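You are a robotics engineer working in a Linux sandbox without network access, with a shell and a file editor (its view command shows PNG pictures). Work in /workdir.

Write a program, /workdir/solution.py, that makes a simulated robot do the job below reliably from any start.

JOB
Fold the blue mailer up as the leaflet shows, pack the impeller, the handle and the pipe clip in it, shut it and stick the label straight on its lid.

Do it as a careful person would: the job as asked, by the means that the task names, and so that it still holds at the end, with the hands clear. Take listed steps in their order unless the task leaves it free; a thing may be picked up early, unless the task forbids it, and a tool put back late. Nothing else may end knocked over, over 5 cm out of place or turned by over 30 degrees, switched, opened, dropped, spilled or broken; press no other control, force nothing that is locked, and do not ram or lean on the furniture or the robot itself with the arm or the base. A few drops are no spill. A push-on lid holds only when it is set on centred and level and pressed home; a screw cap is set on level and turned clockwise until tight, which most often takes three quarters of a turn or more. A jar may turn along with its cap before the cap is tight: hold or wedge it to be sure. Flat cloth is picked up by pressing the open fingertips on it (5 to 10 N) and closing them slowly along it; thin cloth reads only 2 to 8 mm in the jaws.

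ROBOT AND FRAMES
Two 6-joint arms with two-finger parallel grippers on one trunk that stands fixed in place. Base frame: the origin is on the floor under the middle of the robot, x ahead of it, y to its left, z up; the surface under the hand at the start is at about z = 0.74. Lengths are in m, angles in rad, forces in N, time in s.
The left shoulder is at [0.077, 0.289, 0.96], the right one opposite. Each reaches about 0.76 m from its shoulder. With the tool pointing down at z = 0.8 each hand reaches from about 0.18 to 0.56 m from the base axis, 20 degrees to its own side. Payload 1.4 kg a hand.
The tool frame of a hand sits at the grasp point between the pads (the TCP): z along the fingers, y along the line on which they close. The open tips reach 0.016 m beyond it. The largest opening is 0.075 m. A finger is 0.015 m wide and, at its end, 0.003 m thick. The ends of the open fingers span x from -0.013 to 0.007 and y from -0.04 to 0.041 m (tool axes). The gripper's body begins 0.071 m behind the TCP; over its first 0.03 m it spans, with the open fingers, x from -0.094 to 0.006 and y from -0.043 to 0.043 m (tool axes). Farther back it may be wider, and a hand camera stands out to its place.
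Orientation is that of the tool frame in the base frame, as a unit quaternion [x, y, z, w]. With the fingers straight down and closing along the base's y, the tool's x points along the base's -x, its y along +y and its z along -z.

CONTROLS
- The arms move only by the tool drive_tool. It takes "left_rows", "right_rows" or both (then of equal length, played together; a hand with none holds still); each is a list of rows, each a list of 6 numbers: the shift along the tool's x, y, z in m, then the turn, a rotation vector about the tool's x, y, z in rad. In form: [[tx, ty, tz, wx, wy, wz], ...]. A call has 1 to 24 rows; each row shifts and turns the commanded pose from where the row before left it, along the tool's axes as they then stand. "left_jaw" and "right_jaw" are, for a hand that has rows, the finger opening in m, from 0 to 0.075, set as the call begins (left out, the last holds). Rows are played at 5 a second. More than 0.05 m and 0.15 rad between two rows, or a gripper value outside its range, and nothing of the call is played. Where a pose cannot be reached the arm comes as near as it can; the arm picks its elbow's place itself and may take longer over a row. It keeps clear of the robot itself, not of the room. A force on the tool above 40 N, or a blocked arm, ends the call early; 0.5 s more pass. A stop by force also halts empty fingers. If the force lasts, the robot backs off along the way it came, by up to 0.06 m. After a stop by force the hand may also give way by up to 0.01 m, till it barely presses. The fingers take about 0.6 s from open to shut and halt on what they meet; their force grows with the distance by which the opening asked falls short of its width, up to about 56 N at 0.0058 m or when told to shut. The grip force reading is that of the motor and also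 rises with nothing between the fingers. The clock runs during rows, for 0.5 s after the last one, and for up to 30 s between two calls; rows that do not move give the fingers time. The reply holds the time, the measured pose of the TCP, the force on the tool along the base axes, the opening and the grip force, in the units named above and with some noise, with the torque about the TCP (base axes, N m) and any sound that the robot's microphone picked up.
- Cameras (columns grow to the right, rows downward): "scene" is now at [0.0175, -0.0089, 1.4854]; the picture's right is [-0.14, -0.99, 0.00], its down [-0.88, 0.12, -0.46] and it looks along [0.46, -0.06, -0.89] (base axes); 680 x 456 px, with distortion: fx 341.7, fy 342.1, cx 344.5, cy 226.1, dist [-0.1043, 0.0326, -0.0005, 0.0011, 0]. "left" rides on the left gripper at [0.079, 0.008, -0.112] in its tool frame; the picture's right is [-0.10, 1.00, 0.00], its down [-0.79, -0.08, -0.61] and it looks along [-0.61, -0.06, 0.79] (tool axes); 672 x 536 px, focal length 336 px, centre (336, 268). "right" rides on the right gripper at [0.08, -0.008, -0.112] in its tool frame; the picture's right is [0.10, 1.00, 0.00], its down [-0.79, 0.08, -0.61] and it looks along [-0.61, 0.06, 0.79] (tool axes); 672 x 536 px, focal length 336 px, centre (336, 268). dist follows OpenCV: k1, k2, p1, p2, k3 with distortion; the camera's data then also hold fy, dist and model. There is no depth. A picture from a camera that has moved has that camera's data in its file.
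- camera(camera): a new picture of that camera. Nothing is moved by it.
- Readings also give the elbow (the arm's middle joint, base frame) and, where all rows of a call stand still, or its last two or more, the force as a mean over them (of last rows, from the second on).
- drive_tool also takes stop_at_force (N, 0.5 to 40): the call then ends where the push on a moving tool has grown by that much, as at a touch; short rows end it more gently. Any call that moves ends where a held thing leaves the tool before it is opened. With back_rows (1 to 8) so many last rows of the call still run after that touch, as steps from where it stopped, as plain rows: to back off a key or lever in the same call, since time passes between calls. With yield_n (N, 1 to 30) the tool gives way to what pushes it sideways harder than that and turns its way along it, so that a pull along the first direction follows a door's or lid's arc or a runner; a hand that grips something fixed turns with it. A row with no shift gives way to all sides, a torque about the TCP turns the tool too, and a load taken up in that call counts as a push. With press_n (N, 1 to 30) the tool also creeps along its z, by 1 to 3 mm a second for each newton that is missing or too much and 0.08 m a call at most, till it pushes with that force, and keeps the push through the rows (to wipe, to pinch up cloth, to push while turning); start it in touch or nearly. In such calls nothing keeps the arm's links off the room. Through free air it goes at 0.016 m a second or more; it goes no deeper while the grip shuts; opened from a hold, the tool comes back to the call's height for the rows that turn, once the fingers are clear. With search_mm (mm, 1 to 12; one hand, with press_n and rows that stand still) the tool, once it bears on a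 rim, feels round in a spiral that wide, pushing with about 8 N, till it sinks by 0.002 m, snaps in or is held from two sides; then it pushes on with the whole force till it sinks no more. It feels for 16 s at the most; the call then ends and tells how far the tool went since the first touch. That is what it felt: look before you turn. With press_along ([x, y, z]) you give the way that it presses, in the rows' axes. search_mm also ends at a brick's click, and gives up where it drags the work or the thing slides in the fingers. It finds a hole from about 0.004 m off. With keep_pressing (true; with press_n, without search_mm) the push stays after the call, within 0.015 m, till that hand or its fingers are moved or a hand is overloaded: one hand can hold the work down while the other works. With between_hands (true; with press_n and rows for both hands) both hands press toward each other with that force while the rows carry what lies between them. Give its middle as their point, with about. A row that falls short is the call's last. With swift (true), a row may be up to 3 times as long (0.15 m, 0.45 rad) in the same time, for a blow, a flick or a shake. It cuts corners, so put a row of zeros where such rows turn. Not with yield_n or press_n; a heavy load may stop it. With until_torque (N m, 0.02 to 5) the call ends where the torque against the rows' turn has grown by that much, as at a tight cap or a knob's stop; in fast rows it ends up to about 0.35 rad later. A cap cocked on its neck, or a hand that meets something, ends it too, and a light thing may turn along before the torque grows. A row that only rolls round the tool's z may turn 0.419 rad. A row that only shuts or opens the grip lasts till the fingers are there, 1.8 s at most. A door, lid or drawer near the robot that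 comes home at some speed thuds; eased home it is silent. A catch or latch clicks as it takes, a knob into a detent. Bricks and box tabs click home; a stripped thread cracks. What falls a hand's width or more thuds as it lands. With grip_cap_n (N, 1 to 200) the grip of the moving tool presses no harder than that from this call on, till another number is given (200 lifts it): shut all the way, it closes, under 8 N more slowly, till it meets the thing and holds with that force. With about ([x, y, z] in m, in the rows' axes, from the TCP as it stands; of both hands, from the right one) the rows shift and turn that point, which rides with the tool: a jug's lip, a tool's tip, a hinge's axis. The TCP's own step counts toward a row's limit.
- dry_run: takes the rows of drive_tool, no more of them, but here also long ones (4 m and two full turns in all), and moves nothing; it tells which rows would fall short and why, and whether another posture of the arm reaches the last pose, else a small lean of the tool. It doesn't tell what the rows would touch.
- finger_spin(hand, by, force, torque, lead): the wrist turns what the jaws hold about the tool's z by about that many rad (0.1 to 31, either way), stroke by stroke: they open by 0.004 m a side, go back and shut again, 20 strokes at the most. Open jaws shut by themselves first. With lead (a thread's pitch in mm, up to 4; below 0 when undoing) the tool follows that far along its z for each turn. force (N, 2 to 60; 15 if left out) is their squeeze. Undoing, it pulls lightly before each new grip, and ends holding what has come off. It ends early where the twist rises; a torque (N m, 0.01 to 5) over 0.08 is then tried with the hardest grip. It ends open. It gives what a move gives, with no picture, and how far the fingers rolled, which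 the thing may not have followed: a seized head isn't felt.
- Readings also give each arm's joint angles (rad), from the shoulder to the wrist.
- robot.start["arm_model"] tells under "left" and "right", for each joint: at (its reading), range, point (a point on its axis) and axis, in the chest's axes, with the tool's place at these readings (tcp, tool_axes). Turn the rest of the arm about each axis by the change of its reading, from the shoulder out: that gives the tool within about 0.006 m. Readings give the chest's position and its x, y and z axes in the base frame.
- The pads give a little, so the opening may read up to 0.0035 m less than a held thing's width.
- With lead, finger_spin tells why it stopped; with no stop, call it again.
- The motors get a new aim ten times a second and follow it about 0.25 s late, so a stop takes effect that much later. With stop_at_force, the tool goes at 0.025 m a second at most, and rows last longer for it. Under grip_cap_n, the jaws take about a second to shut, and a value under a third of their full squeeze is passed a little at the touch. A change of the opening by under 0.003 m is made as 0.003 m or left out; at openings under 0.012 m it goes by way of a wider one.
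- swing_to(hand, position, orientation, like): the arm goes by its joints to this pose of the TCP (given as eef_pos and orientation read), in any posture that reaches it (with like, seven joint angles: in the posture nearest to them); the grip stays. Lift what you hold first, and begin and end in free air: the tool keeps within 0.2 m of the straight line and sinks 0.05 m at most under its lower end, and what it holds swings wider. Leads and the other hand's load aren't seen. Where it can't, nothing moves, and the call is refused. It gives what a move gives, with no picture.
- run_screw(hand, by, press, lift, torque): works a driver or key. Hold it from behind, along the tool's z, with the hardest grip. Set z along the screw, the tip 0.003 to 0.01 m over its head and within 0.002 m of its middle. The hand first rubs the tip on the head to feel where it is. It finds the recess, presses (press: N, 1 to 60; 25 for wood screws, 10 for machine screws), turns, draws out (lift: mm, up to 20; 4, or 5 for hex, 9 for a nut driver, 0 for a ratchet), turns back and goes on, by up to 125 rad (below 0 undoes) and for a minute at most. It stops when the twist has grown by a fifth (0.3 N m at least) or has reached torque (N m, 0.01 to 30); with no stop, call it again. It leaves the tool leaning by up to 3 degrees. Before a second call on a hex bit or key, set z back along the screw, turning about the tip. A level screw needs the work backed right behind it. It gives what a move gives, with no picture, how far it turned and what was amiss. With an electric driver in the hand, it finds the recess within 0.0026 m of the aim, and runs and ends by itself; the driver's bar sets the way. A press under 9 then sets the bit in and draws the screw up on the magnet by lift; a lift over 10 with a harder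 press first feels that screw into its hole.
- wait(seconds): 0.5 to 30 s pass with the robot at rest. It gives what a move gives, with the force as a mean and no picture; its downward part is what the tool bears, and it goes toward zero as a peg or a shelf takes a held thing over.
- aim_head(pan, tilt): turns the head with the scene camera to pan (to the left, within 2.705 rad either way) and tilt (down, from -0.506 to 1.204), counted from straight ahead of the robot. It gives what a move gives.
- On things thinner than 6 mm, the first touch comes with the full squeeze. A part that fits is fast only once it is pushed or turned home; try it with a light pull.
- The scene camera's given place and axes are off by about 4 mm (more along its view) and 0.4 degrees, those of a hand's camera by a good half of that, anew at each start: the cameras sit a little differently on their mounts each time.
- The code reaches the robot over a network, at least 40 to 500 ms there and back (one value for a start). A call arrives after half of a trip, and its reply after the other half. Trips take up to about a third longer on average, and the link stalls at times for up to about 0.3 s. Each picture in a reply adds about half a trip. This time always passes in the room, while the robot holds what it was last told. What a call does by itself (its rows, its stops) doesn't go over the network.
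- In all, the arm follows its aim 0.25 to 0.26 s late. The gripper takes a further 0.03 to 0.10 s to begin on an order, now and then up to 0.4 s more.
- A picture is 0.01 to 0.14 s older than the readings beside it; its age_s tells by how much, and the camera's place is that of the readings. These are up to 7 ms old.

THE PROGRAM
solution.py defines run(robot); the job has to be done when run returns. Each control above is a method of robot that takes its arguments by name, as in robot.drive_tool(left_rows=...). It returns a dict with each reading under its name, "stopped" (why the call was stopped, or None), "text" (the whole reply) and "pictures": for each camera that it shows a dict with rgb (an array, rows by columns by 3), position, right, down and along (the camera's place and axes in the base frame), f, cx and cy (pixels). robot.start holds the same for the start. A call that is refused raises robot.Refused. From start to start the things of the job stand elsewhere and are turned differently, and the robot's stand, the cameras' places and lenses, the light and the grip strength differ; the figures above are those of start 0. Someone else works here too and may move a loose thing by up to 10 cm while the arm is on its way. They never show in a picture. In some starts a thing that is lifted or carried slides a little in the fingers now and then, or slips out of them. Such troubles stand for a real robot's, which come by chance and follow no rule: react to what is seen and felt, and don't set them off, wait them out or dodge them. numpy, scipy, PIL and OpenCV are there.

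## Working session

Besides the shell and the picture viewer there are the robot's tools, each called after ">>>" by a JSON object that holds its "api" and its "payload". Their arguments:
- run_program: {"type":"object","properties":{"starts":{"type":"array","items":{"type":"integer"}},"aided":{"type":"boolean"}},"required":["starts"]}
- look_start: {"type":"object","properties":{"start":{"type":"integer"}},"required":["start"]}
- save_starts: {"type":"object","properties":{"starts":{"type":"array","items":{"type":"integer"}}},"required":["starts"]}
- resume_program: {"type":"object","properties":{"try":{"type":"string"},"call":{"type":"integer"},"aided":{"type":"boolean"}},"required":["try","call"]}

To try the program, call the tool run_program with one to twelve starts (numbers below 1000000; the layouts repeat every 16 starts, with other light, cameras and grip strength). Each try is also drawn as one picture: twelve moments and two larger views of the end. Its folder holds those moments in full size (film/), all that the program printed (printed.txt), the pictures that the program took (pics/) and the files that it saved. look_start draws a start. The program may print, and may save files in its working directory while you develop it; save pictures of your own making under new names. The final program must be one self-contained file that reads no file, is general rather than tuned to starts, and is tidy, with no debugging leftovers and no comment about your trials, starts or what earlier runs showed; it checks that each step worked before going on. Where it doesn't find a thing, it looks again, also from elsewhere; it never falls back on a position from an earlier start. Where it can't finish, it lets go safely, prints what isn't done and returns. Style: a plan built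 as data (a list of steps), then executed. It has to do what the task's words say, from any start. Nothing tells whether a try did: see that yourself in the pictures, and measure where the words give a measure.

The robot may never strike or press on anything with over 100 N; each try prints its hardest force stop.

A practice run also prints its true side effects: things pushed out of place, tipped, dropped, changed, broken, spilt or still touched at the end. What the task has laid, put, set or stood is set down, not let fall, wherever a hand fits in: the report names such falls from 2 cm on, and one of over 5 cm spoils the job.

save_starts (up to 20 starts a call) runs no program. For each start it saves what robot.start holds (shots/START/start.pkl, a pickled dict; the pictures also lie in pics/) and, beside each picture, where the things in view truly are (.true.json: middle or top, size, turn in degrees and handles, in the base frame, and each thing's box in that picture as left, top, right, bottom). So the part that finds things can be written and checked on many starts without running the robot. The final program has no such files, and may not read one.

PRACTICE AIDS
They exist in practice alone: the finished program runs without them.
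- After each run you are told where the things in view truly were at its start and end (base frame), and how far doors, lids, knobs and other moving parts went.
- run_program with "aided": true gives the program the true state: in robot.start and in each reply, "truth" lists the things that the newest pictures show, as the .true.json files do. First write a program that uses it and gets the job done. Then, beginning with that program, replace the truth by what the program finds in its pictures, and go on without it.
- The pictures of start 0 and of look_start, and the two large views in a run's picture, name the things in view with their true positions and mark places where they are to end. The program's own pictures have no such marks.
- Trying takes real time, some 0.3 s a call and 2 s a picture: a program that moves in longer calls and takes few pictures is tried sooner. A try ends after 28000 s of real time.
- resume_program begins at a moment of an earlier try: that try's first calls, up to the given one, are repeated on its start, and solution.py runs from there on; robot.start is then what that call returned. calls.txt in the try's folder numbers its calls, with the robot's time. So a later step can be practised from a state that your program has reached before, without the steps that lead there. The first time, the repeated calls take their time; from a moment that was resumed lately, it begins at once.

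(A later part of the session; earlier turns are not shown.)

```bash
cd /workdir/src; cat f_fold.py
```

```text
# ---------------------------------------------------------------- folding

ELASTIC, KEPT = 13, 0.63
YIELD = {"front": 0.14, "back": 0.14, "lid": 0.13, "tuck": 0.12}


def settles(top):
    """The angle that a crease keeps after it was held at top degrees."""
    return max(0, KEPT * (top - ELASTIC))


def raised(target, mm):
    return pose(UP * mm * MM) @ target


def beside(rig, hand, target, x, y, z):
    """The target shifted along the mailer's axes, by mm, with y counted toward the hand's own side."""
    return pose(rig.along(x, SIGN[hand] * y, z) * MM) @ target


def park(rig, hand):
    """Take a hand up, and out of the head camera's way."""
    here = rig.arms[hand].goal
    if here[2, 3] < 0.9:
        rig.move(hand, raised(here, (0.9 - here[2, 3]) / MM))
    rig.travel(hand, pose((0.3, SIGN[hand] * 0.42, 1.05), aim(hand, -20, 25)))


def is_down(rig, hand):
    return rig.where(hand)[2] < 100


def hold(rig, hand, x, y, attitude, force=24, z=3, over=None):
    """Press the card to the table. A hand that is over it already needs no new look."""
    def place(up):
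        return rig.spot(hand, x, y, z + up, *attitude)

    if over is None:
        rig.move(hand, [place(125 - z), place(42)], jaw=0)
        rig.look(hand)
    else:
        rig.move(hand, place(over))
    rig.move(hand, place(7), settle=2)
    rig.move(hand, place(0), step=3, force=-4 * UP)
    rig.move(hand, place(0), force=-force * UP)
    rig.mailer.shaken(1.5, 0.5)
    rig.show("hold", hand)


def let_go(rig, hand, rise=100):
    here = rig.arms[hand].goal
    rig.move(hand, here, force=-4 * UP)
    rig.move(hand, raised(here, 12), step=4)
    rig.move(hand, raised(here, rise))
    rig.mailer.shaken(2, 0.7)


class Arc:
    """The way of a fingertip round a crease: x, y on the flat blank, off mm outside the card."""

    def __init__(self, rig, hand, name, x, y, off, attitude):
        self.rig, self.hand, self.name, self.attitude = rig, hand, name, attitude
        self.local = np.array([x, y, -off]) * MM
        panel = PANELS[name]
        self.out = np.cross(UP, panel.axis)
        self.radius = (self.local - panel.point) @ self.out
        self.bias = np.zeros(3)

    def place(self, degrees, beyond=0):
        point = carry(self.rig.mailer.posed(self.name, degrees), self.local + self.out * beyond * MM)
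        axes = aim(self.hand, *self.attitude(degrees)) if callable(self.attitude) else self.attitude
        return pose(point + self.bias, self.rig.mailer.frame[:3, :3] @ axes)

    def push(self, degrees, inward=0):
        axes = self.rig.mailer.posed(self.name, degrees)[:3, :3]
        torque = YIELD.get(self.name, 0.045) * np.clip(degrees / ELASTIC, 0, 1)
        return axes @ (UP * torque / self.radius - self.out * inward)

    def polar(self):
        """How far the fingertip is beyond its place (mm), and the crease's angle that it stands for."""
        tip = carry(inverse(self.rig.mailer.posed(self.name, 0)), self.rig.arms[self.hand].tip[:3, 3] - self.bias)
        tip -= PANELS[self.name].point
        angle = (np.arctan2(tip[2], tip @ self.out) - np.arctan2(self.local[2], self.radius)) / DEG
        return (np.hypot(tip[2], tip @ self.out) - np.hypot(self.local[2], self.radius)) / MM, (angle + 90) % 360 - 90

    def follow(self, start, top, inward=0, stride=22):
        """Push the panel round to top degrees, making up for the arm's give on the way."""
        shift, aimed, now = np.zeros(3), start, start
        for _ in range(int((top - start) / stride) + 7):
            angles = np.linspace(aimed, min(top, now + np.clip(0.6 * (top - now), 5, stride)), 5)[1:]
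            aimed = angles[-1]
            self.rig.move(self.hand, [pose(shift) @ self.place(a) for a in angles], step=6,
                          force=[self.push(a, inward) for a in angles])
            miss = (self.place(aimed) - self.rig.arms[self.hand].tip)[:3, 3]
            if inward:
                radial = self.rig.mailer.posed(self.name, aimed)[:3, :3] @ self.out
                miss -= radial * (miss @ radial)
            shift = np.clip(shift + 0.7 * miss, -0.025, 0.025)
            beyond, now = self.polar()
            self.rig.mailer.expect(self.name, now, 8)
            if VERBOSE: self.rig.call('camera',camera=self.hand); self.rig.show(f"   arc {aimed:.0f} now {now:.0f} b{beyond:.0f}", self.hand)
            if now > top - 1.5 or beyond < -12:
                break
        self.rig.show(f"  arc {aimed:.0f} now {now:.0f} b{beyond:.0f} shift{shift*1e3}", self.hand)
        return now

    def back_to(self, start, end):
        angles = np.linspace(start, end, 2 + int(abs(start - end) / 8))[1:]
        self.rig.mailer.expect(self.name, max(end, settles(start)), 8)
        self.rig.move(self.hand, [self.place(a) for a in angles], step=10)


VERBOSE = 0


def prise_wing(rig, hand, press=7):
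    """Lift a lid wing by pressing on its edge, so that it stays a little off the table."""
    wing = hand + " wing"
    if rig.mailer.angle("back") > 12:
        return
    hold(rig, OTHER[hand], 140, 10, (60, 30, 0))
    arc = Arc(rig, hand, wing, 192, SIGN[hand] * 135.7, 0, aim(hand, 0, 18))
    for top in (21, 25, 30, 35):
        rig.move(hand, [raised(arc.place(0, 10), 70), raised(arc.place(0, 10), 20)], jaw=0, settle=1)
        rig.look(hand)
        rig.move(hand, raised(arc.place(0, 7), 5), settle=2)
        rig.move(hand, raised(arc.place(0, 7), -1), step=2, force=-2 * UP)
        ramp = np.linspace(0.15, 1, 7)
        rig.move(hand, [raised(arc.place(0, 7 - 9 * k), -1) for k in ramp],
                 force=[arc.push(0, press * k) - 2 * UP for k in ramp])
        arc.bias = (rig.arms[hand].tip - arc.place(0))[:3, 3] + UP * 1.5 * MM
        rig.show("edge", hand)
        reached = arc.follow(0, top, press, 12)
        arc.bias = np.zeros(3)
        rig.wait(2)
        rig.move(hand, [arc.place(reached - 3, 16), scoop(rig, hand, 186, 152, 28, 66)], step=7, jaw=0)
        rig.mailer.shaken(2, 1)
        kept = rig.measure(wing, 8, -2, 30, hand, "scene")
        if kept is not None and kept > 4.8:
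            return let_go(rig, OTHER[hand], 40)
    raise Trouble("the lid's wing doesn't come off the table")


def scoop(rig, hand, x, y, z, side):
    """The pose that has the tip of the open hand's lower pad at this place."""
    return rig.spot(hand, x, y, z, 0, 18, side) @ pose((0, -SIGN[hand] * 37.5 * MM, 0))


def lift_back(rig, hand):
    """Slide the lower finger under the wing and the lid, and lift them till the back wall keeps an angle."""
    s = SIGN[hand]
    if rig.mailer.angle("back") > 12:
        return
    hold(rig, OTHER[hand], 22, 22, (90, 12, -34), over=20)
    rig.move(hand, scoop(rig, hand, 186, 152, 22, 66), jaw=75, settle=1)
    rig.look(hand)
    rig.move(hand, scoop(rig, hand, 186, 146, 7, 66), settle=2)
    rig.move(hand, [scoop(rig, hand, 186, y, z, 66) for y, z in ((144, 2), (120, 2))], step=4, force=-1.5 * UP)
    rig.call("camera", camera=hand); rig.show("in", hand)
    rig.move(hand, [scoop(rig, hand, 186, y, z, 67) for y, z in ((105, 6), (85, 8), (64, 9))], step=5,
             force=[rig.along(0, -s * f, 0.5) for f in (0.5, 1, 1.5)])
    rig.call("camera", camera=hand); rig.show("root", hand)
    angles = np.array([10, 20, 32, 44, 54])
    arc = [scoop(rig, hand, 56.5 + 130 * cos(a), 64, 130 * sin(a), min(84, 67 + a)) for a in angles]
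    rig.move(hand, arc, step=6, force=[rig.along(-sin(a), -s * 0.5, cos(a)) * min(1.3, a / 12) for a in angles])
    rig.call("camera", camera=hand); rig.show("up", hand)
    rig.wait(3)
    rig.move(hand, [arc[2], scoop(rig, hand, 182, 70, 28, 76), scoop(rig, hand, 182, 165, 28, 72)], step=10)
    rig.mailer.shaken(3, 1.5)
    rig.mailer.expect("lid", 2, 3)
    rig.mailer.expect(hand + " wing", 8, 4)
    kept = rig.measure("back", 21, 0, 45, "scene", hand)
    if kept is None or kept < 12:
        raise Trouble("the back wall doesn't come off the table")


def behind_lid(rig, hand, lean):
    """Put the fingertips behind the tuck flap, from the side. Returns their way round the back crease."""
    def attitude(a):
        return np.interp(a, [90, 140], [0, 12]), np.interp(a, [90, 140], [lean, 8]), np.interp(a, [90, 140], [72, 52])

    arc = Arc(rig, hand, "back", 258, SIGN[hand] * 58, 15, attitude)
    start = rig.mailer.angle("back") - 2
    rig.move(hand, [beside(rig, hand, arc.place(start), -20, 110, 30), beside(rig, hand, arc.place(start), 0, 36, 16)],
             jaw=0, settle=1)
    rig.look(hand)
    rig.move(hand, arc.place(start), step=10, settle=1)
    return arc, start


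def leave_lid(rig, hand, arc, reached):
    """Let the back wall spring back, and see where it stays."""
    arc.back_to(reached, 72)
    rig.move(hand, [beside(rig, hand, arc.place(72), 0, 75, 30), rig.spot(hand, 30, 230, 190, 0, 10, 40)])
    rig.mailer.expect("lid", 1, 3)
    return rig.measure("back", 86, 60, 102, "scene", hand)


def raise_back(rig, hand):
    """Push the back wall upright by the tuck flap, lay it over the base and press its crease."""
    other, s = OTHER[hand], SIGN[hand]
    if is_down(rig, other):
        arc, start = behind_lid(rig, hand, 15)
        arc.back_to(arc.follow(start, 92, stride=25), 40)
        let_go(rig, other, 50)
        hold(rig, other, 20, 148, (0, 4, 25), force=18)
        start = 40
    else:
        hold(rig, other, 20, 148, (0, 4, 25), force=18)
        arc, start = behind_lid(rig, hand, 15)
    arc.follow(start, 142, stride=25)
    way = [Arc(rig, hand, "back", x, s * y, off, aim(hand, *posture)) for x, y, off, posture in
           ((225, 52, 10, (25, 8, 40)), (185, 46, 6, (45, 10, 25)), (150, 42, 4, (65, 12, 10)), (112, 40, 3, (75, 12, 0)))]
    root = way[-1]
    rig.move(hand, [part.place(a) for part, a in zip(way, (140, 137, 135, 133))], step=10,
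             force=[part.push(135) for part in way])
    for inward in (1, 2, 3.5, 5):
        if root.polar()[0] > 19:
            rig.move(hand, root.place(127), force=root.push(127, inward))
            rig.show(f"inward {inward} {root.polar()[0]:.0f}", hand)
    press = 3
    for _ in range(7):
        rig.move(hand, root.place(147), step=3, force=press * root.push(147) * root.radius / YIELD["back"], rest=8)
        rig.show(f"press {press:.1f} polar {root.polar()[1]:.1f}", hand)
        press = np.clip(press + 0.3 * (148 - root.polar()[1]), 2, 12)
    rig.move(hand, [part.place(125) for part in (*way[::-1], arc)], step=12)
    for side in HANDS:
        rig.mailer.expect(side + " back ear", -8, 5)
    kept = leave_lid(rig, hand, arc, 125)
    let_go(rig, other, 110)
    if kept is None or kept < 78:
        raise Trouble("the back wall doesn't stay upright")


def flatten_wing(rig, hand):
    """Pinch the wing and the lid together, so that the wing clears the side wall later on."""
    def place(out):
        grip = pose(np.array([190, SIGN[hand] * (68 + out), out / 12]) * MM, about("y", 90) @ aim(hand, 90, 55))
        return rig.mailer.poses["lid"] @ grip

    rig.move(hand, [raised(place(110), 30), place(85)], jaw=50, settle=1)
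    rig.look(hand)
    rig.move(hand, place(0), step=12, settle=1)
    rig.move(hand, place(0), jaw=0, rest=8)
    rig.call("camera", camera=hand); rig.show("pinched", hand)
    rig.move(hand, place(0), jaw=40, rest=3)
    rig.move(hand, [place(85), raised(place(120), 30)], step=15)
    rig.mailer.shaken(2, 1)
    rig.mailer.expect("back", rig.mailer.angle("back"), 4)
    rig.measure(hand + " wing", 4, -8, 20, hand, "scene")


def right_back(rig, hand):
    """Undo the lean that the back wall has taken."""
    if rig.mailer.angle("back") < 84:
        arc, start = behind_lid(rig, hand, 25)
        leave_lid(rig, hand, arc, arc.follow(start, 103))


def grip_place(hand, y, radius, lean):
    """The fingertips' pose on the flat front wall, for a grip from its free edge."""
    return pose(np.array([-56.5 - radius, SIGN[hand] * y, 0]) * MM, about("y", -90) @ aim(hand, 90, lean))


def swing_front(rig, hand, grip, start, end, press=3):
    """Turn the gripped front wall about its crease, the table bearing the base."""
    angles = np.linspace(start, end, 2 + int(abs(end - start) / 8))[1:]
    rig.move(hand, [rig.mailer.posed("front", a) @ grip for a in angles], force=-press * UP, step=10)
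    rig.mailer.expect("front", end, 3)


def raise_front(rig, hand):
    """Rock the blank back by its lid, take the front wall out of the air and fold it on the table."""
    other, back = OTHER[hand], rig.mailer.angle("back")
    if rig.mailer.angle("front") > 40:
        return
    lid = Arc(rig, other, "back", 222, SIGN[other] * 10, -5, lambda a: (35, 45, -20))
    grip = grip_place(hand, 45, 36, 32)
    fork = pose(rig.along(-12, 0, 15) * MM) @ rig.mailer.posed("front", 58) @ grip
    rig.move(other, [raised(lid.place(back + 24), 10), lid.place(back + 7)], settle=1)
    rig.move(hand, [pose(rig.along(-32, -SIGN[other] * 20, 50) * MM) @ fork, pose(rig.along(-32, 0, 12) * MM) @ fork], jaw=56, settle=1)
    rig.look(hand)
    rig.move(other, [lid.place(back - a, -a / 4) for a in (0, 10, 20, 30, 40)], step=7)
    rig.call("camera", camera=hand); rig.show("tipped", other)
    rig.move(hand, fork, step=8, settle=1)
    rig.call("camera", camera=hand); rig.show("fork", hand)
    rig.move(hand, fork, jaw=18)
    rig.move(other, [lid.place(back - a) for a in (30, 15, 0, -12)], step=12)
    rig.move(hand, fork, jaw=0, rest=4)
    rig.call("camera", camera=hand); rig.show("shut", hand)
    rig.move(other, rig.spot(other, 40, 210, 200, 0, 10, 30))
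    rig.move(hand, rig.mailer.posed("front", 58) @ grip, force=-3 * UP, step=5)
    rig.call("camera", camera=hand); rig.show("down", hand)
    swing_front(rig, hand, grip, 58, 102)
    rig.wait(5)
    rig.call("camera", camera="scene"); rig.show("over", hand)
    swing_front(rig, hand, grip, 102, 60, 1)
    rig.move(hand, rig.arms[hand].goal, jaw=30, rest=3)
    rig.mailer.shaken(10, 4)
    rig.mailer.expect("back", back - 16, 6)
    kept = rig.measure("front", 55, -5, 80, "scene", hand)
    if kept is None or kept < 40:
        raise Trouble("the front wall doesn't stay up")


def hold_front(rig, hand, y=25, lean=35):
    """Take the front wall by its faces and hold it upright on the table."""
    grip, start = grip_place(hand, y, 38, lean), max(58, rig.mailer.angle("front"))

    def place(back):
        return rig.mailer.posed("front", start) @ grip @ pose((0, 0, -back * MM))

    rig.move(hand, place(55), jaw=40, settle=1)
    rig.look(hand)
    rig.move(hand, place(0), step=10, settle=1)
    rig.move(hand, place(0), jaw=0, rest=4)
    if rig.arms[hand].jaw < MM:
        raise Trouble("the fingers have missed the front wall")
    swing_front(rig, hand, grip, start, max(85, start), 4)
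    bear_down(rig, hand, 10)
    rig.mailer.shaken(4, 2)
    rig.look(hand)
    rig.look("scene")
    rig.mailer.ride(hand)
    rig.show("held", hand)


def survey(rig, hand):
    """Take the hand's camera over its side of the box."""
    rig.move(hand, rig.spot(hand, -8, 100, 135, 90, 12, -10))


def fold_ear(rig, hand, wall):
    """Swing an ear into the box and on, until it rests along the side."""
    def attitude(b):
        if wall == "front":
            return np.interp(b, [0, 30], [75, 90]), 50, np.interp(b, [0, 30, 125, 150], [-12, 0, 0, 8])
        return np.interp(b, [30, 100], [0, -25]), np.interp(b, [30, 100], [7, 0]), np.interp(b, [30, 100], [54, 62])

    arc = Arc(rig, hand, f"{hand} {wall} ear", -92 if wall == "front" else 76, SIGN[hand] * 122, 6, attitude)
    top, kept = 148, rig.mailer.angle(arc.name)
    if arc.name in rig.mailer.settled:
        return
    rig.mailer.expect(arc.name, kept, 4)
    for _ in range(3):
        start = min(40, kept - 24)
        rig.move(hand, [beside(rig, hand, arc.place(start), 0, 48, up) for up in (80, 15)], jaw=0, settle=1)
        rig.look(hand)
        rig.move(hand, arc.place(start), step=10, settle=1)
        reached = arc.follow(start, top)
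        rig.wait(6)
        arc.back_to(reached, 60)
        rig.move(hand, [raised(arc.place(55, 30), 10), raised(arc.place(55, 55), 60)])
        survey(rig, hand)
        rig.mailer.shaken(2, 1)
        rig.mailer.expect("back", rig.mailer.angle("back"), 8)
        kept = rig.measure(arc.name, settles(reached), -12, 110, hand, "scene")
        if kept is None:
            kept = settles(reached)
        if kept > 80:
            return rig.mailer.settle(arc.name, kept, 3)
        top = np.clip(reached + 8, top, 160)
    raise Trouble(f"the {arc.name} springs back to {kept:.0f} degrees")


def bear_down(rig, hand, force):
    rig.move(hand, rig.arms[hand].goal, force=-force * UP)


def astride(rig, hand, y, z, jaw, side):
    """The pose that has the outer of the two fingertips at y, z beside the box."""
    place = rig.spot(hand, np.interp(z, [20, 55], [23, -4]), y, z, 0, np.interp(z, [20, 55], [46, 36]), side)
    return place @ pose((0, -SIGN[hand] * jaw / 2 * MM, 0))


WIPE = ((57, 48, 26, 4), (56, 38, 14, 4), (50, 34, 2, 4), (40, 32, 0, 3.5), (28, 30, 0, 3), (20, 30, 0, 2.5), (19, 30, 0, 2))


def wipe_wall(rig, hand):
    """With the outer finger backing the outer wall, wipe the inner wall down and against it."""
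    shift, arm = np.zeros(3), rig.arms[hand]
    for z, jaw, side, inward in WIPE:
        target = astride(rig, hand, 91, z, jaw, side)
        rig.move(hand, pose(shift) @ target, step=4, swing=4, force=rig.along(0, -SIGN[hand] * inward, -inward), jaw=jaw)
        miss = (target - arm.tip)[:3, 3]
        if z < WIPE[0][0] and miss[2] < -6.5 * MM:
            raise Trouble(f"the {hand} inner wall doesn't go down")
        shift = np.clip(shift + 0.6 * (miss - rig.along(0, 1, 0) * (miss @ rig.along(0, 1, 0))), -0.02, 0.02)
        rig.call("camera", camera=hand); rig.show(f"wipe {z} {jaw} {shift*1e3}", hand)


def leave_wall(rig, hand):
    rig.move(hand, astride(rig, hand, 104, 36, 50, 5), jaw=50, step=6)
    rig.move(hand, [astride(rig, hand, y, z, 75, side) for y, z, side in ((115, 56, 25), (145, 56, 50), (185, 90, 55))],
             jaw=75, step=12)
    rig.call("camera", camera=hand); rig.show(f"left", hand)


def curl_wall(rig, hand, edge, roll):
    """Raise a side's outer wall and roll its inner wall over the ears."""
    s, other, inner = SIGN[hand], OTHER[hand], hand + " inner"
    held, frame = rig.arms[other].goal, rig.mailer.frame

    def rolled(degrees):
        return frame @ pivot(np.array([0, -s * edge * MM, 0]), (s * degrees * DEG, 0, 0)) @ inverse(frame) @ held

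    def finger(total, jaw, lean, side):
        """The pose that has the inner finger on the inner wall, at total degrees from flat."""
        curl = max(0, total - 90) / 2
        point = carry(rig.mailer.posed(inner, curl, curl, min(90, total)), np.array([-4, s * 203, -3]) * MM)
        axes = rig.mailer.frame[:3, :3] @ aim(hand, 0, lean, side)
        return pose(point + axes[:, 1] * s * (jaw / 2 + 2) * MM, axes)

    if rig.mailer.angle(hand + " top") + rig.mailer.angle(inner) > 45:
        rig.move(hand, [astride(rig, hand, 185, z, 60, 52) for z in (110, 50)], jaw=60, settle=1)
        rig.look(hand)
        return rig.move(hand, [astride(rig, hand, y, z, 60, side) for y, z, side in ((140, 46, 48), (115, 54, 42), (92, 57, 36))],
                        step=6, force=rig.along(0, -s * 1.5, -0.5))
    rig.move(hand, rig.spot(hand, 0, 250, 50, 0, 15, 64), jaw=0, settle=1)
    rig.look(hand)
    bear_down(rig, other, 3)
    rig.mailer.ride(None)
    grip = rig.arms[other].q
    rig.move(other, [rolled(roll * k / 3) for k in (1, 2, 3)], force=-2 * UP, swing=3)
    rig.move(hand, rig.spot(hand, 0, 185, 46, 0, 15, 64), step=12)
    rig.move(other, [rolled(roll * k / 3) for k in (2, 1, 0)], force=-4 * UP, swing=3)
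    rig.mailer.holder, rig.mailer.held_at = other, grip
    bear_down(rig, other, 8)
    rig.mailer.shaken(3, 1)
    rig.move(hand, [finger(a, 0, lean, side) for a, lean, side in ((35, 15, 64), (50, 20, 64), (70, 30, 60), (88, 36, 55))],
             step=9, force=rig.along(0, -s * 0.7, 0.5))
    rig.call("camera", camera=hand); rig.show("up", hand)
    rig.move(hand, finger(92, 60, 36, 52), step=10)
    rig.move(hand, finger(100, 60, 36, 52), jaw=60, step=4, rest=3)
    rig.move(hand, [finger(130, 60, 36, 45), finger(158, 60, 36, 36)], step=6, force=rig.along(0, -s * 1.5, -1))


def lock_wall(rig, hand):
    """Pinch the inner wall to the outer one, and ease the pinch while the palm presses the ridge home."""
    arm, clicks = rig.arms[hand], rig.clicks
    for down in (20, 23, 26, 29):
        for up in (3, 4, 4):
            rig.move(hand, raised(arm.tip, up), jaw=0, grip_cap_n=32, force=rig.along(0, -SIGN[hand], 1), rest=9)
            rig.call("camera", camera=hand); rig.show(f"close", hand)
            if arm.jaw < 12 * MM:
                break
        seat = raised(arm.tip, -6)
        with suppress(Trouble):
            rig.move(hand, [seat] * 3, force=[-down * k * UP for k in (0.3, 0.7, 1)], contact=PALM, rest=4)
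            rig.show(f"press {down}", hand)
            rig.move(hand, seat, force=-down * UP, contact=PALM, jaw=13, grip_cap_n=200, rest=5)
        rig.call("camera", camera=hand); rig.show(f"eased", hand)
        with suppress(Trouble):
            rig.move(hand, raised(seat, 6), jaw=20, grip_cap_n=200)
        if rig.clicks >= clicks + 2:
            for name in ("front", "back", *(f"{hand} {name}" for name in ("outer", "top", "inner", "front ear", "back ear"))):
                rig.mailer.settle(name, 89.5, 1)
            return
    leave_wall(rig, hand)
    for name in ("outer", "top", "inner"):
        rig.mailer.expect(f"{hand} {name}", settles(90), 10)
    raise Trouble(f"the tabs of the {hand} wall didn't click")


def hold_wall(rig, hand):
    """Hold the box by a locked side wall, which the fingers may be astride already, and tip it onto its floor."""
    if rig.mailer.holder == hand:
        return
    if not is_down(rig, hand):
        return grip_wall(rig, hand)
    rig.mailer.ride(None)
    rig.move(hand, pose(raised(rig.arms[hand].tip, 5)[:3, 3], astride(rig, hand, 85, 20, 0, -2)[:3, :3]), jaw=7, rest=5)
    bear_down(rig, hand, 6)
    rig.mailer.ride(hand)
    rig.show("wall held", hand)


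def let_wall_go(rig, hand):
    if not is_down(rig, hand):
        return
    if rig.mailer.holder == hand:
        rig.mailer.ride(None)
    here = rig.arms[hand].tip
    rig.move(hand, here, jaw=32, rest=3)
    rig.move(hand, raised(here, 22), step=6)
    rig.move(hand, [beside(rig, hand, here, -25, 0, 66), beside(rig, hand, here, -50, 110, 120)], step=15)
    rig.mailer.shaken(4, 2)


def let_front_go(rig, hand):
    here = rig.arms[hand].goal
    if not is_down(rig, hand):
        return
    if rig.mailer.holder == hand:
        rig.mailer.ride(None)
    rig.move(hand, here, jaw=30, rest=3)
    rig.move(hand, [here @ pose((0, 0, -0.06)), rig.spot(hand, -20, 170, 150, 80, 15, -10)])
    rig.mailer.shaken(4, 2)
    rig.mailer.expect("front", *((87, 3) if "front" in rig.mailer.settled else (55, 6)))
    rig.look(hand)
    rig.look("scene")


def carry_box(rig, hand, x, y, yaw=0):
    """Slide the held box to a place on the table."""
    rig.home, goal = (x, y, yaw), pose((x, y, TABLE), about("z", yaw))
    for _ in range(2):
        change = goal @ inverse(rig.mailer.frame)
        rig.move(hand, raised(change @ rig.arms[hand].goal, 2), step=10, swing=4, loaded=True)
        rig.move(hand, raised(rig.arms[hand].goal, -2), force=-8 * UP, loaded=True)
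        rig.mailer.shaken(3, 1.5)
        rig.look("scene")
        rig.show("carried", hand)
        if rig.is_home(12, 4):
            return
    if not rig.is_home(25, 8):
        raise Trouble("the box doesn't go along with the hand")
```

```bash
cd /workdir/src; cat e_rig.py g_parts.py
```

```text
# ---------------------------------------------------------------- the robot

class Rig:
    """The robot's controls in terms of true fingertip poses, and what is known of the scene."""

    def __init__(self, robot):
        self.robot = robot
        self.arms = {hand: Arm(hand, robot.start) for hand in HANDS}
        self.mailer = Tracker(self.arms)
        self.parts, self.label = make_parts(), make_label()
        self.clicks = 0
        self.home = self.taken_from = self.pinch = None

    def call(self, control, **arguments):
        try:
            reply = getattr(self.robot, control)(**arguments)
        except self.robot.Refused as refusal:
            raise Trouble(f"{control} was refused: {refusal}") from None
        self.clicks += sum(line.count("click") for line in reply["text"].split("\n") if line.startswith("heard"))
        if "left_joint angles" in reply:
            for arm in self.arms.values():
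                arm.read(reply)
            self.mailer.follow_holder()
        return reply

    def wait(self, seconds):
        self.call("wait", seconds=float(seconds))

    @property
    def free_hands(self):
        return ("left",) if self.pinch else HANDS

    def picture(self, camera, *hulls):
        view = View(camera, self.call("camera", camera=camera)["pictures"][camera])
        self.mailer.prepare(view, *hulls)
        return view

    def look(self, camera, *hulls):
        """Fit the mailer to a new picture, but for the hulls. Where that surprises, make sure that nobody has moved it."""
        mailer, view = self.mailer, self.picture(camera, *hulls)
        kept, frame = (mailer.x.copy(), mailer.cov.copy()), mailer.frame
        centre = carry(inverse(view.pose), frame[:3, 3])
        _, match = mailer.update(view)
        jump = np.linalg.norm(carry(view.pose, centre) - mailer.frame[:3, 3])
        self.odd=(jump,mailer.agreement(view),match.sum(),len(match))
        if not mailer.holder and (jump > 0.025 or mailer.agreement(view) < 0.8 or match.sum() < 0.45 * len(match)):
            mailer.x, mailer.cov = kept
            self.find_again(0.06, 15)
            if off_by(frame, mailer.frame)[0] > 20:
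                raise Trouble("the mailer has been moved")
            mailer.update(view)

    def find_again(self, reach, swing):
        """Search the mailer round the place where it should be, so many metres and degrees either way."""
        x, y, yaw = (self.mailer.x[PLACE] + np.outer((-1, 0, 1), (reach, reach, swing * DEG))).T
        if self.mailer.relocate(self.picture("scene"), x, y, yaw / DEG) < 0.8:
            raise Trouble("the mailer isn't where it should be")

    def measure(self, name, likely, low, high, *cameras):
        """A crease's angle in degrees, from the first of the cameras that sees its panel well."""
        self.mailer.expect(name, likely, 10)
        for camera in cameras:
            if self.mailer.find(self.picture(camera), name, low, high) >= 8 and self.mailer.doubt(name) < 2:
                return self.mailer.angle(name)
        return None

    def is_home(self, mm, degrees):
        """Whether the mailer stands that near the place to which it was last taken."""
        x, y, yaw = self.home
        return np.all(np.less(off_by(self.mailer.frame, pose((x, y, TABLE), about("z", yaw))), (mm, degrees)))

    def spot(self, hand, x, y, z, *attitude):
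        """A pose in the mailer's frame, with y counted toward the hand's own side."""
        return self.at(x, SIGN[hand] * y, z, aim(hand, *attitude))

    def at(self, x, y, z, axes):
        """A pose given in the mailer's frame, in millimetres."""
        return self.mailer.frame @ pose(np.array([x, y, z]) * MM, axes)

    def along(self, x, y, z):
        return self.mailer.frame[:3, :3] @ np.array([x, y, z], float)

    def where(self, hand):
        """The fingertips in the mailer's frame, in millimetres."""
        return carry(inverse(self.mailer.frame), self.arms[hand].tip[:3, 3]) / MM

    def room(self, hand, path, jaw, *obstacles):
        """How much room (m) the arm has along a path, to its joints' ends, the robot and the obstacles.

        Each obstacle gives its distances from points while the hand is at the k-th pose.
        Returns the least room up to each pose."""
        arm, other, q, least, out = self.arms[hand], self.arms[OTHER[hand]], None, 0.03, []
        theirs, their_radii = other.balls(other.wanted, other.jaw)
        for k, target in enumerate(path):
            q = arm.posture(target, q)
            if q is None:
                break
            middles, radii = arm.balls(q, jaw * MM)
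            plinth = np.linalg.norm(np.maximum(middles[:, ::2] - PLINTH, 0), axis=1) - 0.012
            gaps = [plinth, (cdist(middles, theirs) - their_radii).min(1) - 0.012, middles[:, 2] - TABLE + 0.01]
            gaps += [obstacle(middles, k) for obstacle in obstacles]
            least = min(least, np.min(gaps - radii), np.abs(arm.limits.T - q).min() / 10 - 0.006)
            out.append(least)
            if least < 0:
                break
        return np.array(out + [-1] * (len(path) - len(out)))

    def travel(self, hand, target, **options):
        """Go to a pose by the joints."""
        arm = self.arms[hand]
        q = arm.posture(target)
        if q is None:
            raise Trouble(f"the {hand} hand can't reach {np.round(target[:3, 3], 3).tolist()}")
        steps = np.linspace(arm.wanted, q, 2 + int(np.abs(q - arm.wanted).max() / 0.1))[1:]
        self.move(hand, [arm.chain(k + arm.offset)[0] @ TIP for k in steps], step=60, swing=12, **options)

    def play(self, commands, rest, options):
        """Send joint commands to the arms as rows, followed by rest rows that stand still."""
        rows = {hand: [] for hand in commands}
        for k in range(max(map(len, commands.values())) + rest):
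            ends = {hand: (self.arms[hand].sent, qs[min(k, len(qs) - 1)]) for hand, qs in commands.items()}
            steps = [self.arms[hand].step(*ends[hand]) for hand in ends]
            n = 1 + int(max(max(np.linalg.norm(s[:3]) / 0.045, np.linalg.norm(s[3:]) / 0.135) for s in steps))
            for hand, (a, b) in ends.items():
                qs = np.linspace(a, b, n + 1)
                rows[hand] += [self.arms[hand].step(*pair).tolist() for pair in zip(qs, qs[1:])]
                self.arms[hand].sent = b
        for k in range(0, len(rows[hand]), 24):
            reply = self.call("drive_tool", **{hand + "_rows": rows[hand][k:k + 24] for hand in rows}, **options)
            if reply["stopped"]:
                for hand in rows:
                    self.arms[hand].resync()
                if len(rows) == 1:
                    idle = self.arms[OTHER[hand]]
                    kept, idle.sent = idle.sent, idle.q.copy()
                    self.play({idle.hand: [kept]}, 1, {})
                kind = Slipped if "left the tool" in reply["text"] else Trouble
                raise kind(f"the move was cut short: {reply['stopped']}")
            if "out of reach" in reply["text"]:
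                for hand in rows:
                    self.rebase(hand)
                short = max(map(float, re.findall(r"short by ([\d.]+) m", reply["text"])), default=0)
                if short > 0.015 or k + 24 < len(rows[hand]):
                    raise Trouble("a pose is out of reach")

    def rebase(self, hand):
        """Give the arm its command anew as a pose, so that no error of the rows before lives on."""
        arm = self.arms[hand]
        arm.resync()
        tool = arm.chain(arm.q)[0]
        with suppress(Trouble):
            self.call("swing_to", hand=hand, position=tool[:3, 3].tolist(), like=np.insert(arm.q, 2, 0).tolist(),
                      orientation=Rotation.from_matrix(tool[:3, :3]).as_quat().tolist())

    def move(self, hand, targets, force=(0, 0, 0), step=25, swing=6, jaw=None, settle=0, rest=2, contact=TIP,
             loaded=False, **options):
        """Take the fingertips through the targets, step mm and swing degrees a row.

        force is the push of the fingertips (one, or one for each target); settle is how often a
        remaining miss is corrected. Unless the hand is loaded, card that leaves the fingers is no trouble."""
        arm = self.arms[hand]
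        targets = targets if isinstance(targets, list) else [targets]
        path, forces = [arm.goal], []
        for target, push in zip(targets, np.broadcast_to(force, (len(targets), 3))):
            piece = between(path[-1], target, step * MM, swing * DEG)
            path += piece
            forces += [push] * len(piece)
        if jaw is not None:
            options[hand + "_jaw"] = jaw * MM
        before, path = arm.q, path[1:]
        for again in (True, True, True, False):
            try:
                self.play({hand: arm.commands(path, forces, contact)}, rest, options)
                break
            except Slipped:
                if loaded or not again:
                    raise
                k = np.argmin([np.linalg.norm((place - arm.tip)[:3, 3]) for place in path])
                path, forces = path[k:], forces[k:]
        for _ in range(settle):
            if np.linalg.norm((arm.tip - path[-1])[:3, 3]) < 0.9 * MM:
                break
            arm.learn(before)
            before = arm.q
            self.play({hand: arm.commands(path[-1:], forces[-1:])}, 1, {})




# ---------------------------------------------------------------- the parts

class Handling:
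    """How the left hand takes a part (mm, degrees, in the part's frame), and where it goes in the mailer."""

    def __init__(self, at, heading, width, lean, home, tilt, turns):
        self.width, self.lean, self.turns, self.jaw = width, lean, turns, min(75, width + 29)
        self.grips = [pose((0, at * MM, 0), about("z", heading + flip)) for flip in (0, 180)]
        self.round = len(turns) > 3
        self.home = pose(np.multiply(home[:3], MM), about("z", home[3]) @ about("x", tilt)) @ inverse(self.grips[0])


HANDLING = {
    "impeller": Handling(0, 0, 53, 24, (-14, -30, 8, 0), -12, range(0, 360, 30)),
    "handle": Handling(9.5, 0, 11, 20, (41, 0, 13, -90), 27, (0, 25, -25)),
    "pipe clip": Handling(2.5, -90, 41, 24, (-13, 36, 7, 0), 10, (0, 18, -18)),
}
CLEAR_OF_FOLDING = 0.345
SHELF = [(x, y) for y in (0.41, 0.51) for x in (0.44, 0.34, 0.54)]


def on_table(part):
    return pose((*part.pose[:2, 3], TABLE), part.pose[:3, :3])


def outline_of(part, place):
    return carry(place, np.vstack([outline for outline, _ in part.shapes]))


def to_other_parts(rig, part, points):
    others = np.vstack([outline_of(other, on_table(other)) for other in rig.parts.values() if other is not part])
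    return cdist(points[:, :2], others[:, :2]).min()


def is_packed(rig, part):
    return np.all(np.abs(carry(inverse(rig.mailer.frame), part.pose[:3, 3])[:2]) < (0.05, 0.075))


def seen_inside(rig, part):
    """Look down into the open box for a part."""
    for x, y in ((-18, 10), (-10, -25), (-18, 45)):
        rig.move("left", [rig.spot("left", x, y + out, 150, 90, 10, 0) for out in (150 * (rig.where("left")[1] > 150), 0)], jaw=75)
        if part.search(rig.picture("left"), rig.mailer.x[:2], 0.07, 0.45) and is_packed(rig, part):
            return True
    return False


def find_part(rig, part):
    """Look for a part with the head's camera, then with the left hand's from several places."""
    if part.search(rig.picture("scene"), (0.42, 0.15), (0.27, 0.42)):
        return
    if rig.mailer.angle("left outer") > 80 and seen_inside(rig, part):
        return
    for least, x, y in product((part.sure, part.sure - 0.15), (0.26, 0.41), (0.43, 0.18)):
        place = pose((x, y, 0.94), aim("left", 0, 0))
        if rig.room("left", [place], 75, lambda points, k: rig.mailer.distance(points) - 0.02)[-1] > 0:
            rig.travel("left", place, jaw=75)
            if part.search(rig.picture("left"), (x + 0.08, y), 0.15, least):
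                return
    raise Trouble(f"the {part.name} is nowhere to be seen")


def carried(start, end, rise):
    """The way of the fingertips with a part between two places. The hand turns by the front."""
    first, last = (np.arctan2(-m[1, 0], -m[0, 0]) for m in (start, end))
    middle = pose((start + end)[:3, 3] / 2, turn(UP * (last - first) / 2) @ start[:3, :3])
    return [raised(place, rise) for place in (start, middle, end)]


def plan_carry(rig, part, places, leans):
    """The grip on a part, and one of the places for it, that leave the arm most room; or None."""
    how, options = HANDLING[part.name], []

    def room(place, jaw):
        return rig.room("left", [raised(place, 100), place], jaw,
                        lambda points, k: rig.mailer.distance(points) + 0.012 + (k == 0))[-1]

    for grip, lean in product(how.grips, leans):
        grip = grip @ pose(axes=aim("left", 0, lean))
        fingers = np.outer((1, -1), (0, how.jaw / 2 + 3, 0)) * MM
        for yaw in how.turns:
            start = on_table(part) @ pivot(grip[:3, 3], UP * yaw * DEG) @ grip
            tips = carry(start, fingers)
            spare = min(room(start, how.jaw), to_other_parts(rig, part, tips) - 0.003, rig.mailer.distance(tips).min() + 0.003, 0.015)
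            cost = 2e-4 * abs(lean - leans[0]) + 0.002 * start[0, 0] + (0 if how.round else 6e-4 * abs(yaw))
            if spare > 0:
                options.append((spare - cost, len(options), start, grip))
    for *_, start, grip in sorted(options, reverse=True):
        for place in places:
            if room(place @ grip, how.width + 9) > 0:
                return start, place @ grip
    return None


def pick_up(rig, part, plan):
    """Grip the part where it lies now. Returns the fingertips' pose at its new place, or None if it can't go there."""
    how, arm = HANDLING[part.name], rig.arms["left"]
    for _ in range(4):
        chosen, before = plan(), on_table(part)
        if chosen is None:
            return None
        start, end = chosen
        rig.travel("left", raised(start, 100), jaw=how.jaw, settle=1)
        view = rig.picture("left")
        if not (part.search(view, before[:2, 3], 0.03, 0.65) or part.search(view, before[:2, 3], 0.14)):
            part.pose = None
            raise Trouble(f"the {part.name} isn't where it was")
        if how.round:
            part.pose[:3, :3] = before[:3, :3]
        rig.show(f"  seen {part.score:.2f} {(part.pose-before)[:2,3]*1e3} {off_by(on_table(part), before)[1]:.0f} {rig.part(part)}")
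        if np.all(np.less(off_by(on_table(part), before), (20, 15))):
            break
    start, part.pose = on_table(part) @ inverse(before) @ start, None
    rig.move("left", raised(start, 24), step=15, settle=1)
    rig.move("left", [raised(start, 5), start], step=5, force=[(0, 0, 0), -UP], settle=1)
    rig.move("left", start, jaw=0, grip_cap_n=22, force=-UP, rest=9)
    rig.call("camera", camera="left"); rig.show(f"  gripped {(arm.tip-start)[:3,3]*1e3} j{arm.jaw*1e3:.1f}/{arm.squeeze:.0f} {rig.part(part)}")
    if not -6 < arm.jaw / MM - how.width < 15:
        raise Trouble(f"the fingers have missed the {part.name}")
    rig.taken_from = start
    return end


def set_down(rig, end):
    arm = rig.arms["left"]
    rig.move("left", raised(end, 12), step=10, settle=2, loaded=True)
    rig.move("left", [raised(end, 3), raised(end, -1)], step=3, force=[(0, 0, 0), -3 * UP], loaded=True)
    rig.call("camera", camera="left"); rig.show(f"  down {(arm.tip-end)[:3,3]*1e3} j{arm.jaw*1e3:.1f}/{arm.squeeze:.0f} {rig.part(rig.last)}")
    rig.taken_from = None
    rig.move("left", end, jaw=min(75, arm.jaw / MM + 9), grip_cap_n=200, rest=4)


def shelve(rig, name):
    """Set a part down aside, turned the way that suits packing."""
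    part, how = rig.parts[name], HANDLING[name]
    places = []
    for (x, y), facing in product(SHELF, (30, 100)):
        grip = pose((x, y, TABLE), about("z", facing))
        place = grip @ inverse(how.grips[0])
        if to_other_parts(rig, part, outline_of(part, place)) > 0.03:
            if rig.room("left", [raised(grip @ pose(axes=aim("left", 0, how.lean)), up) for up in (100, 0)], how.jaw)[-1] > 0.008:
                places.append(place)
    end = pick_up(rig, part, lambda: plan_carry(rig, part, places, (15, 0, 30, -15)))
    if end is None:
        raise Trouble(f"the left hand can't reach the {name}")
    way = carried(rig.arms["left"].goal, end, 32)
    rig.move("left", way[0], step=8, loaded=True)
    rig.move("left", way[1:], step=22, swing=7, loaded=True)
    set_down(rig, end)
    rig.move("left", raised(end, 100), step=15)
    if not part.search(rig.picture("left"), end[:2, 3], 0.05, 0.6):
        raise Trouble(f"the {name} isn't where it was set down")
    rig.show(f"  shelved {part.score:.2f} {rig.part(part)}")


def clear_away(rig, name):
    part = rig.parts[name]
    if part.pose is None:
        find_part(rig, part)
    if outline_of(part, on_table(part))[:, 1].min() < CLEAR_OF_FOLDING:
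        shelve(rig, name)


def pack(rig, name):
    """Set a part down on the mailer's floor."""
    part, how = rig.parts[name], HANDLING[name]

    def plan():
        return plan_carry(rig, part, [rig.mailer.frame @ how.home], [how.lean])

    if part.pose is None:
        find_part(rig, part)
    if is_packed(rig, part):
        return
    end = pick_up(rig, part, plan)
    if end is None:
        shelve(rig, name)
        end = pick_up(rig, part, plan)
    if end is None:
        raise Trouble(f"the left hand can't take the {name} into the mailer")
    local = inverse(rig.mailer.frame) @ end

    def place(up):
        inward = (local[:3, 3] - (-0.035, 0, 0)) * (1, 1, 0) * np.interp(up, [12, 80], [0, 0.5])
        return raised(rig.mailer.frame @ pose(-inward) @ local, up)

    gate = beside(rig, "left", place(80), -15, 240 - local[1, 3] / MM, 0)
    way = carried(rig.arms["left"].goal, raised(gate, -45), 45)
    rig.move("left", way[0], step=10, loaded=True)
    rig.move("left", [*way[1:], place(80)], step=22, swing=7, settle=1, loaded=True)
    rig.look("left")
    rig.show(f"  over {rig.part(part)}", "left")
    rig.move("left", [place(76), place(38)], step=10, settle=1, loaded=True)
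    rig.mailer.laden.add("base")
    set_down(rig, place(0))
    rig.move("left", [place(38), place(90)], step=12)
    rig.mailer.shaken(4, 2)
    view = rig.picture("left")
    rig.mailer.update(view)
    found = part.search(view, place(0)[:2, 3], 0.04, 0.45) or seen_inside(rig, part)
    rig.show(f"  packed {found} {part.score:.2f} {rig.part(part)}")
    rig.move("left", raised(gate, 20))
    if not (found and is_packed(rig, part)):
        raise Trouble(f"the {name} doesn't show in the box")
```

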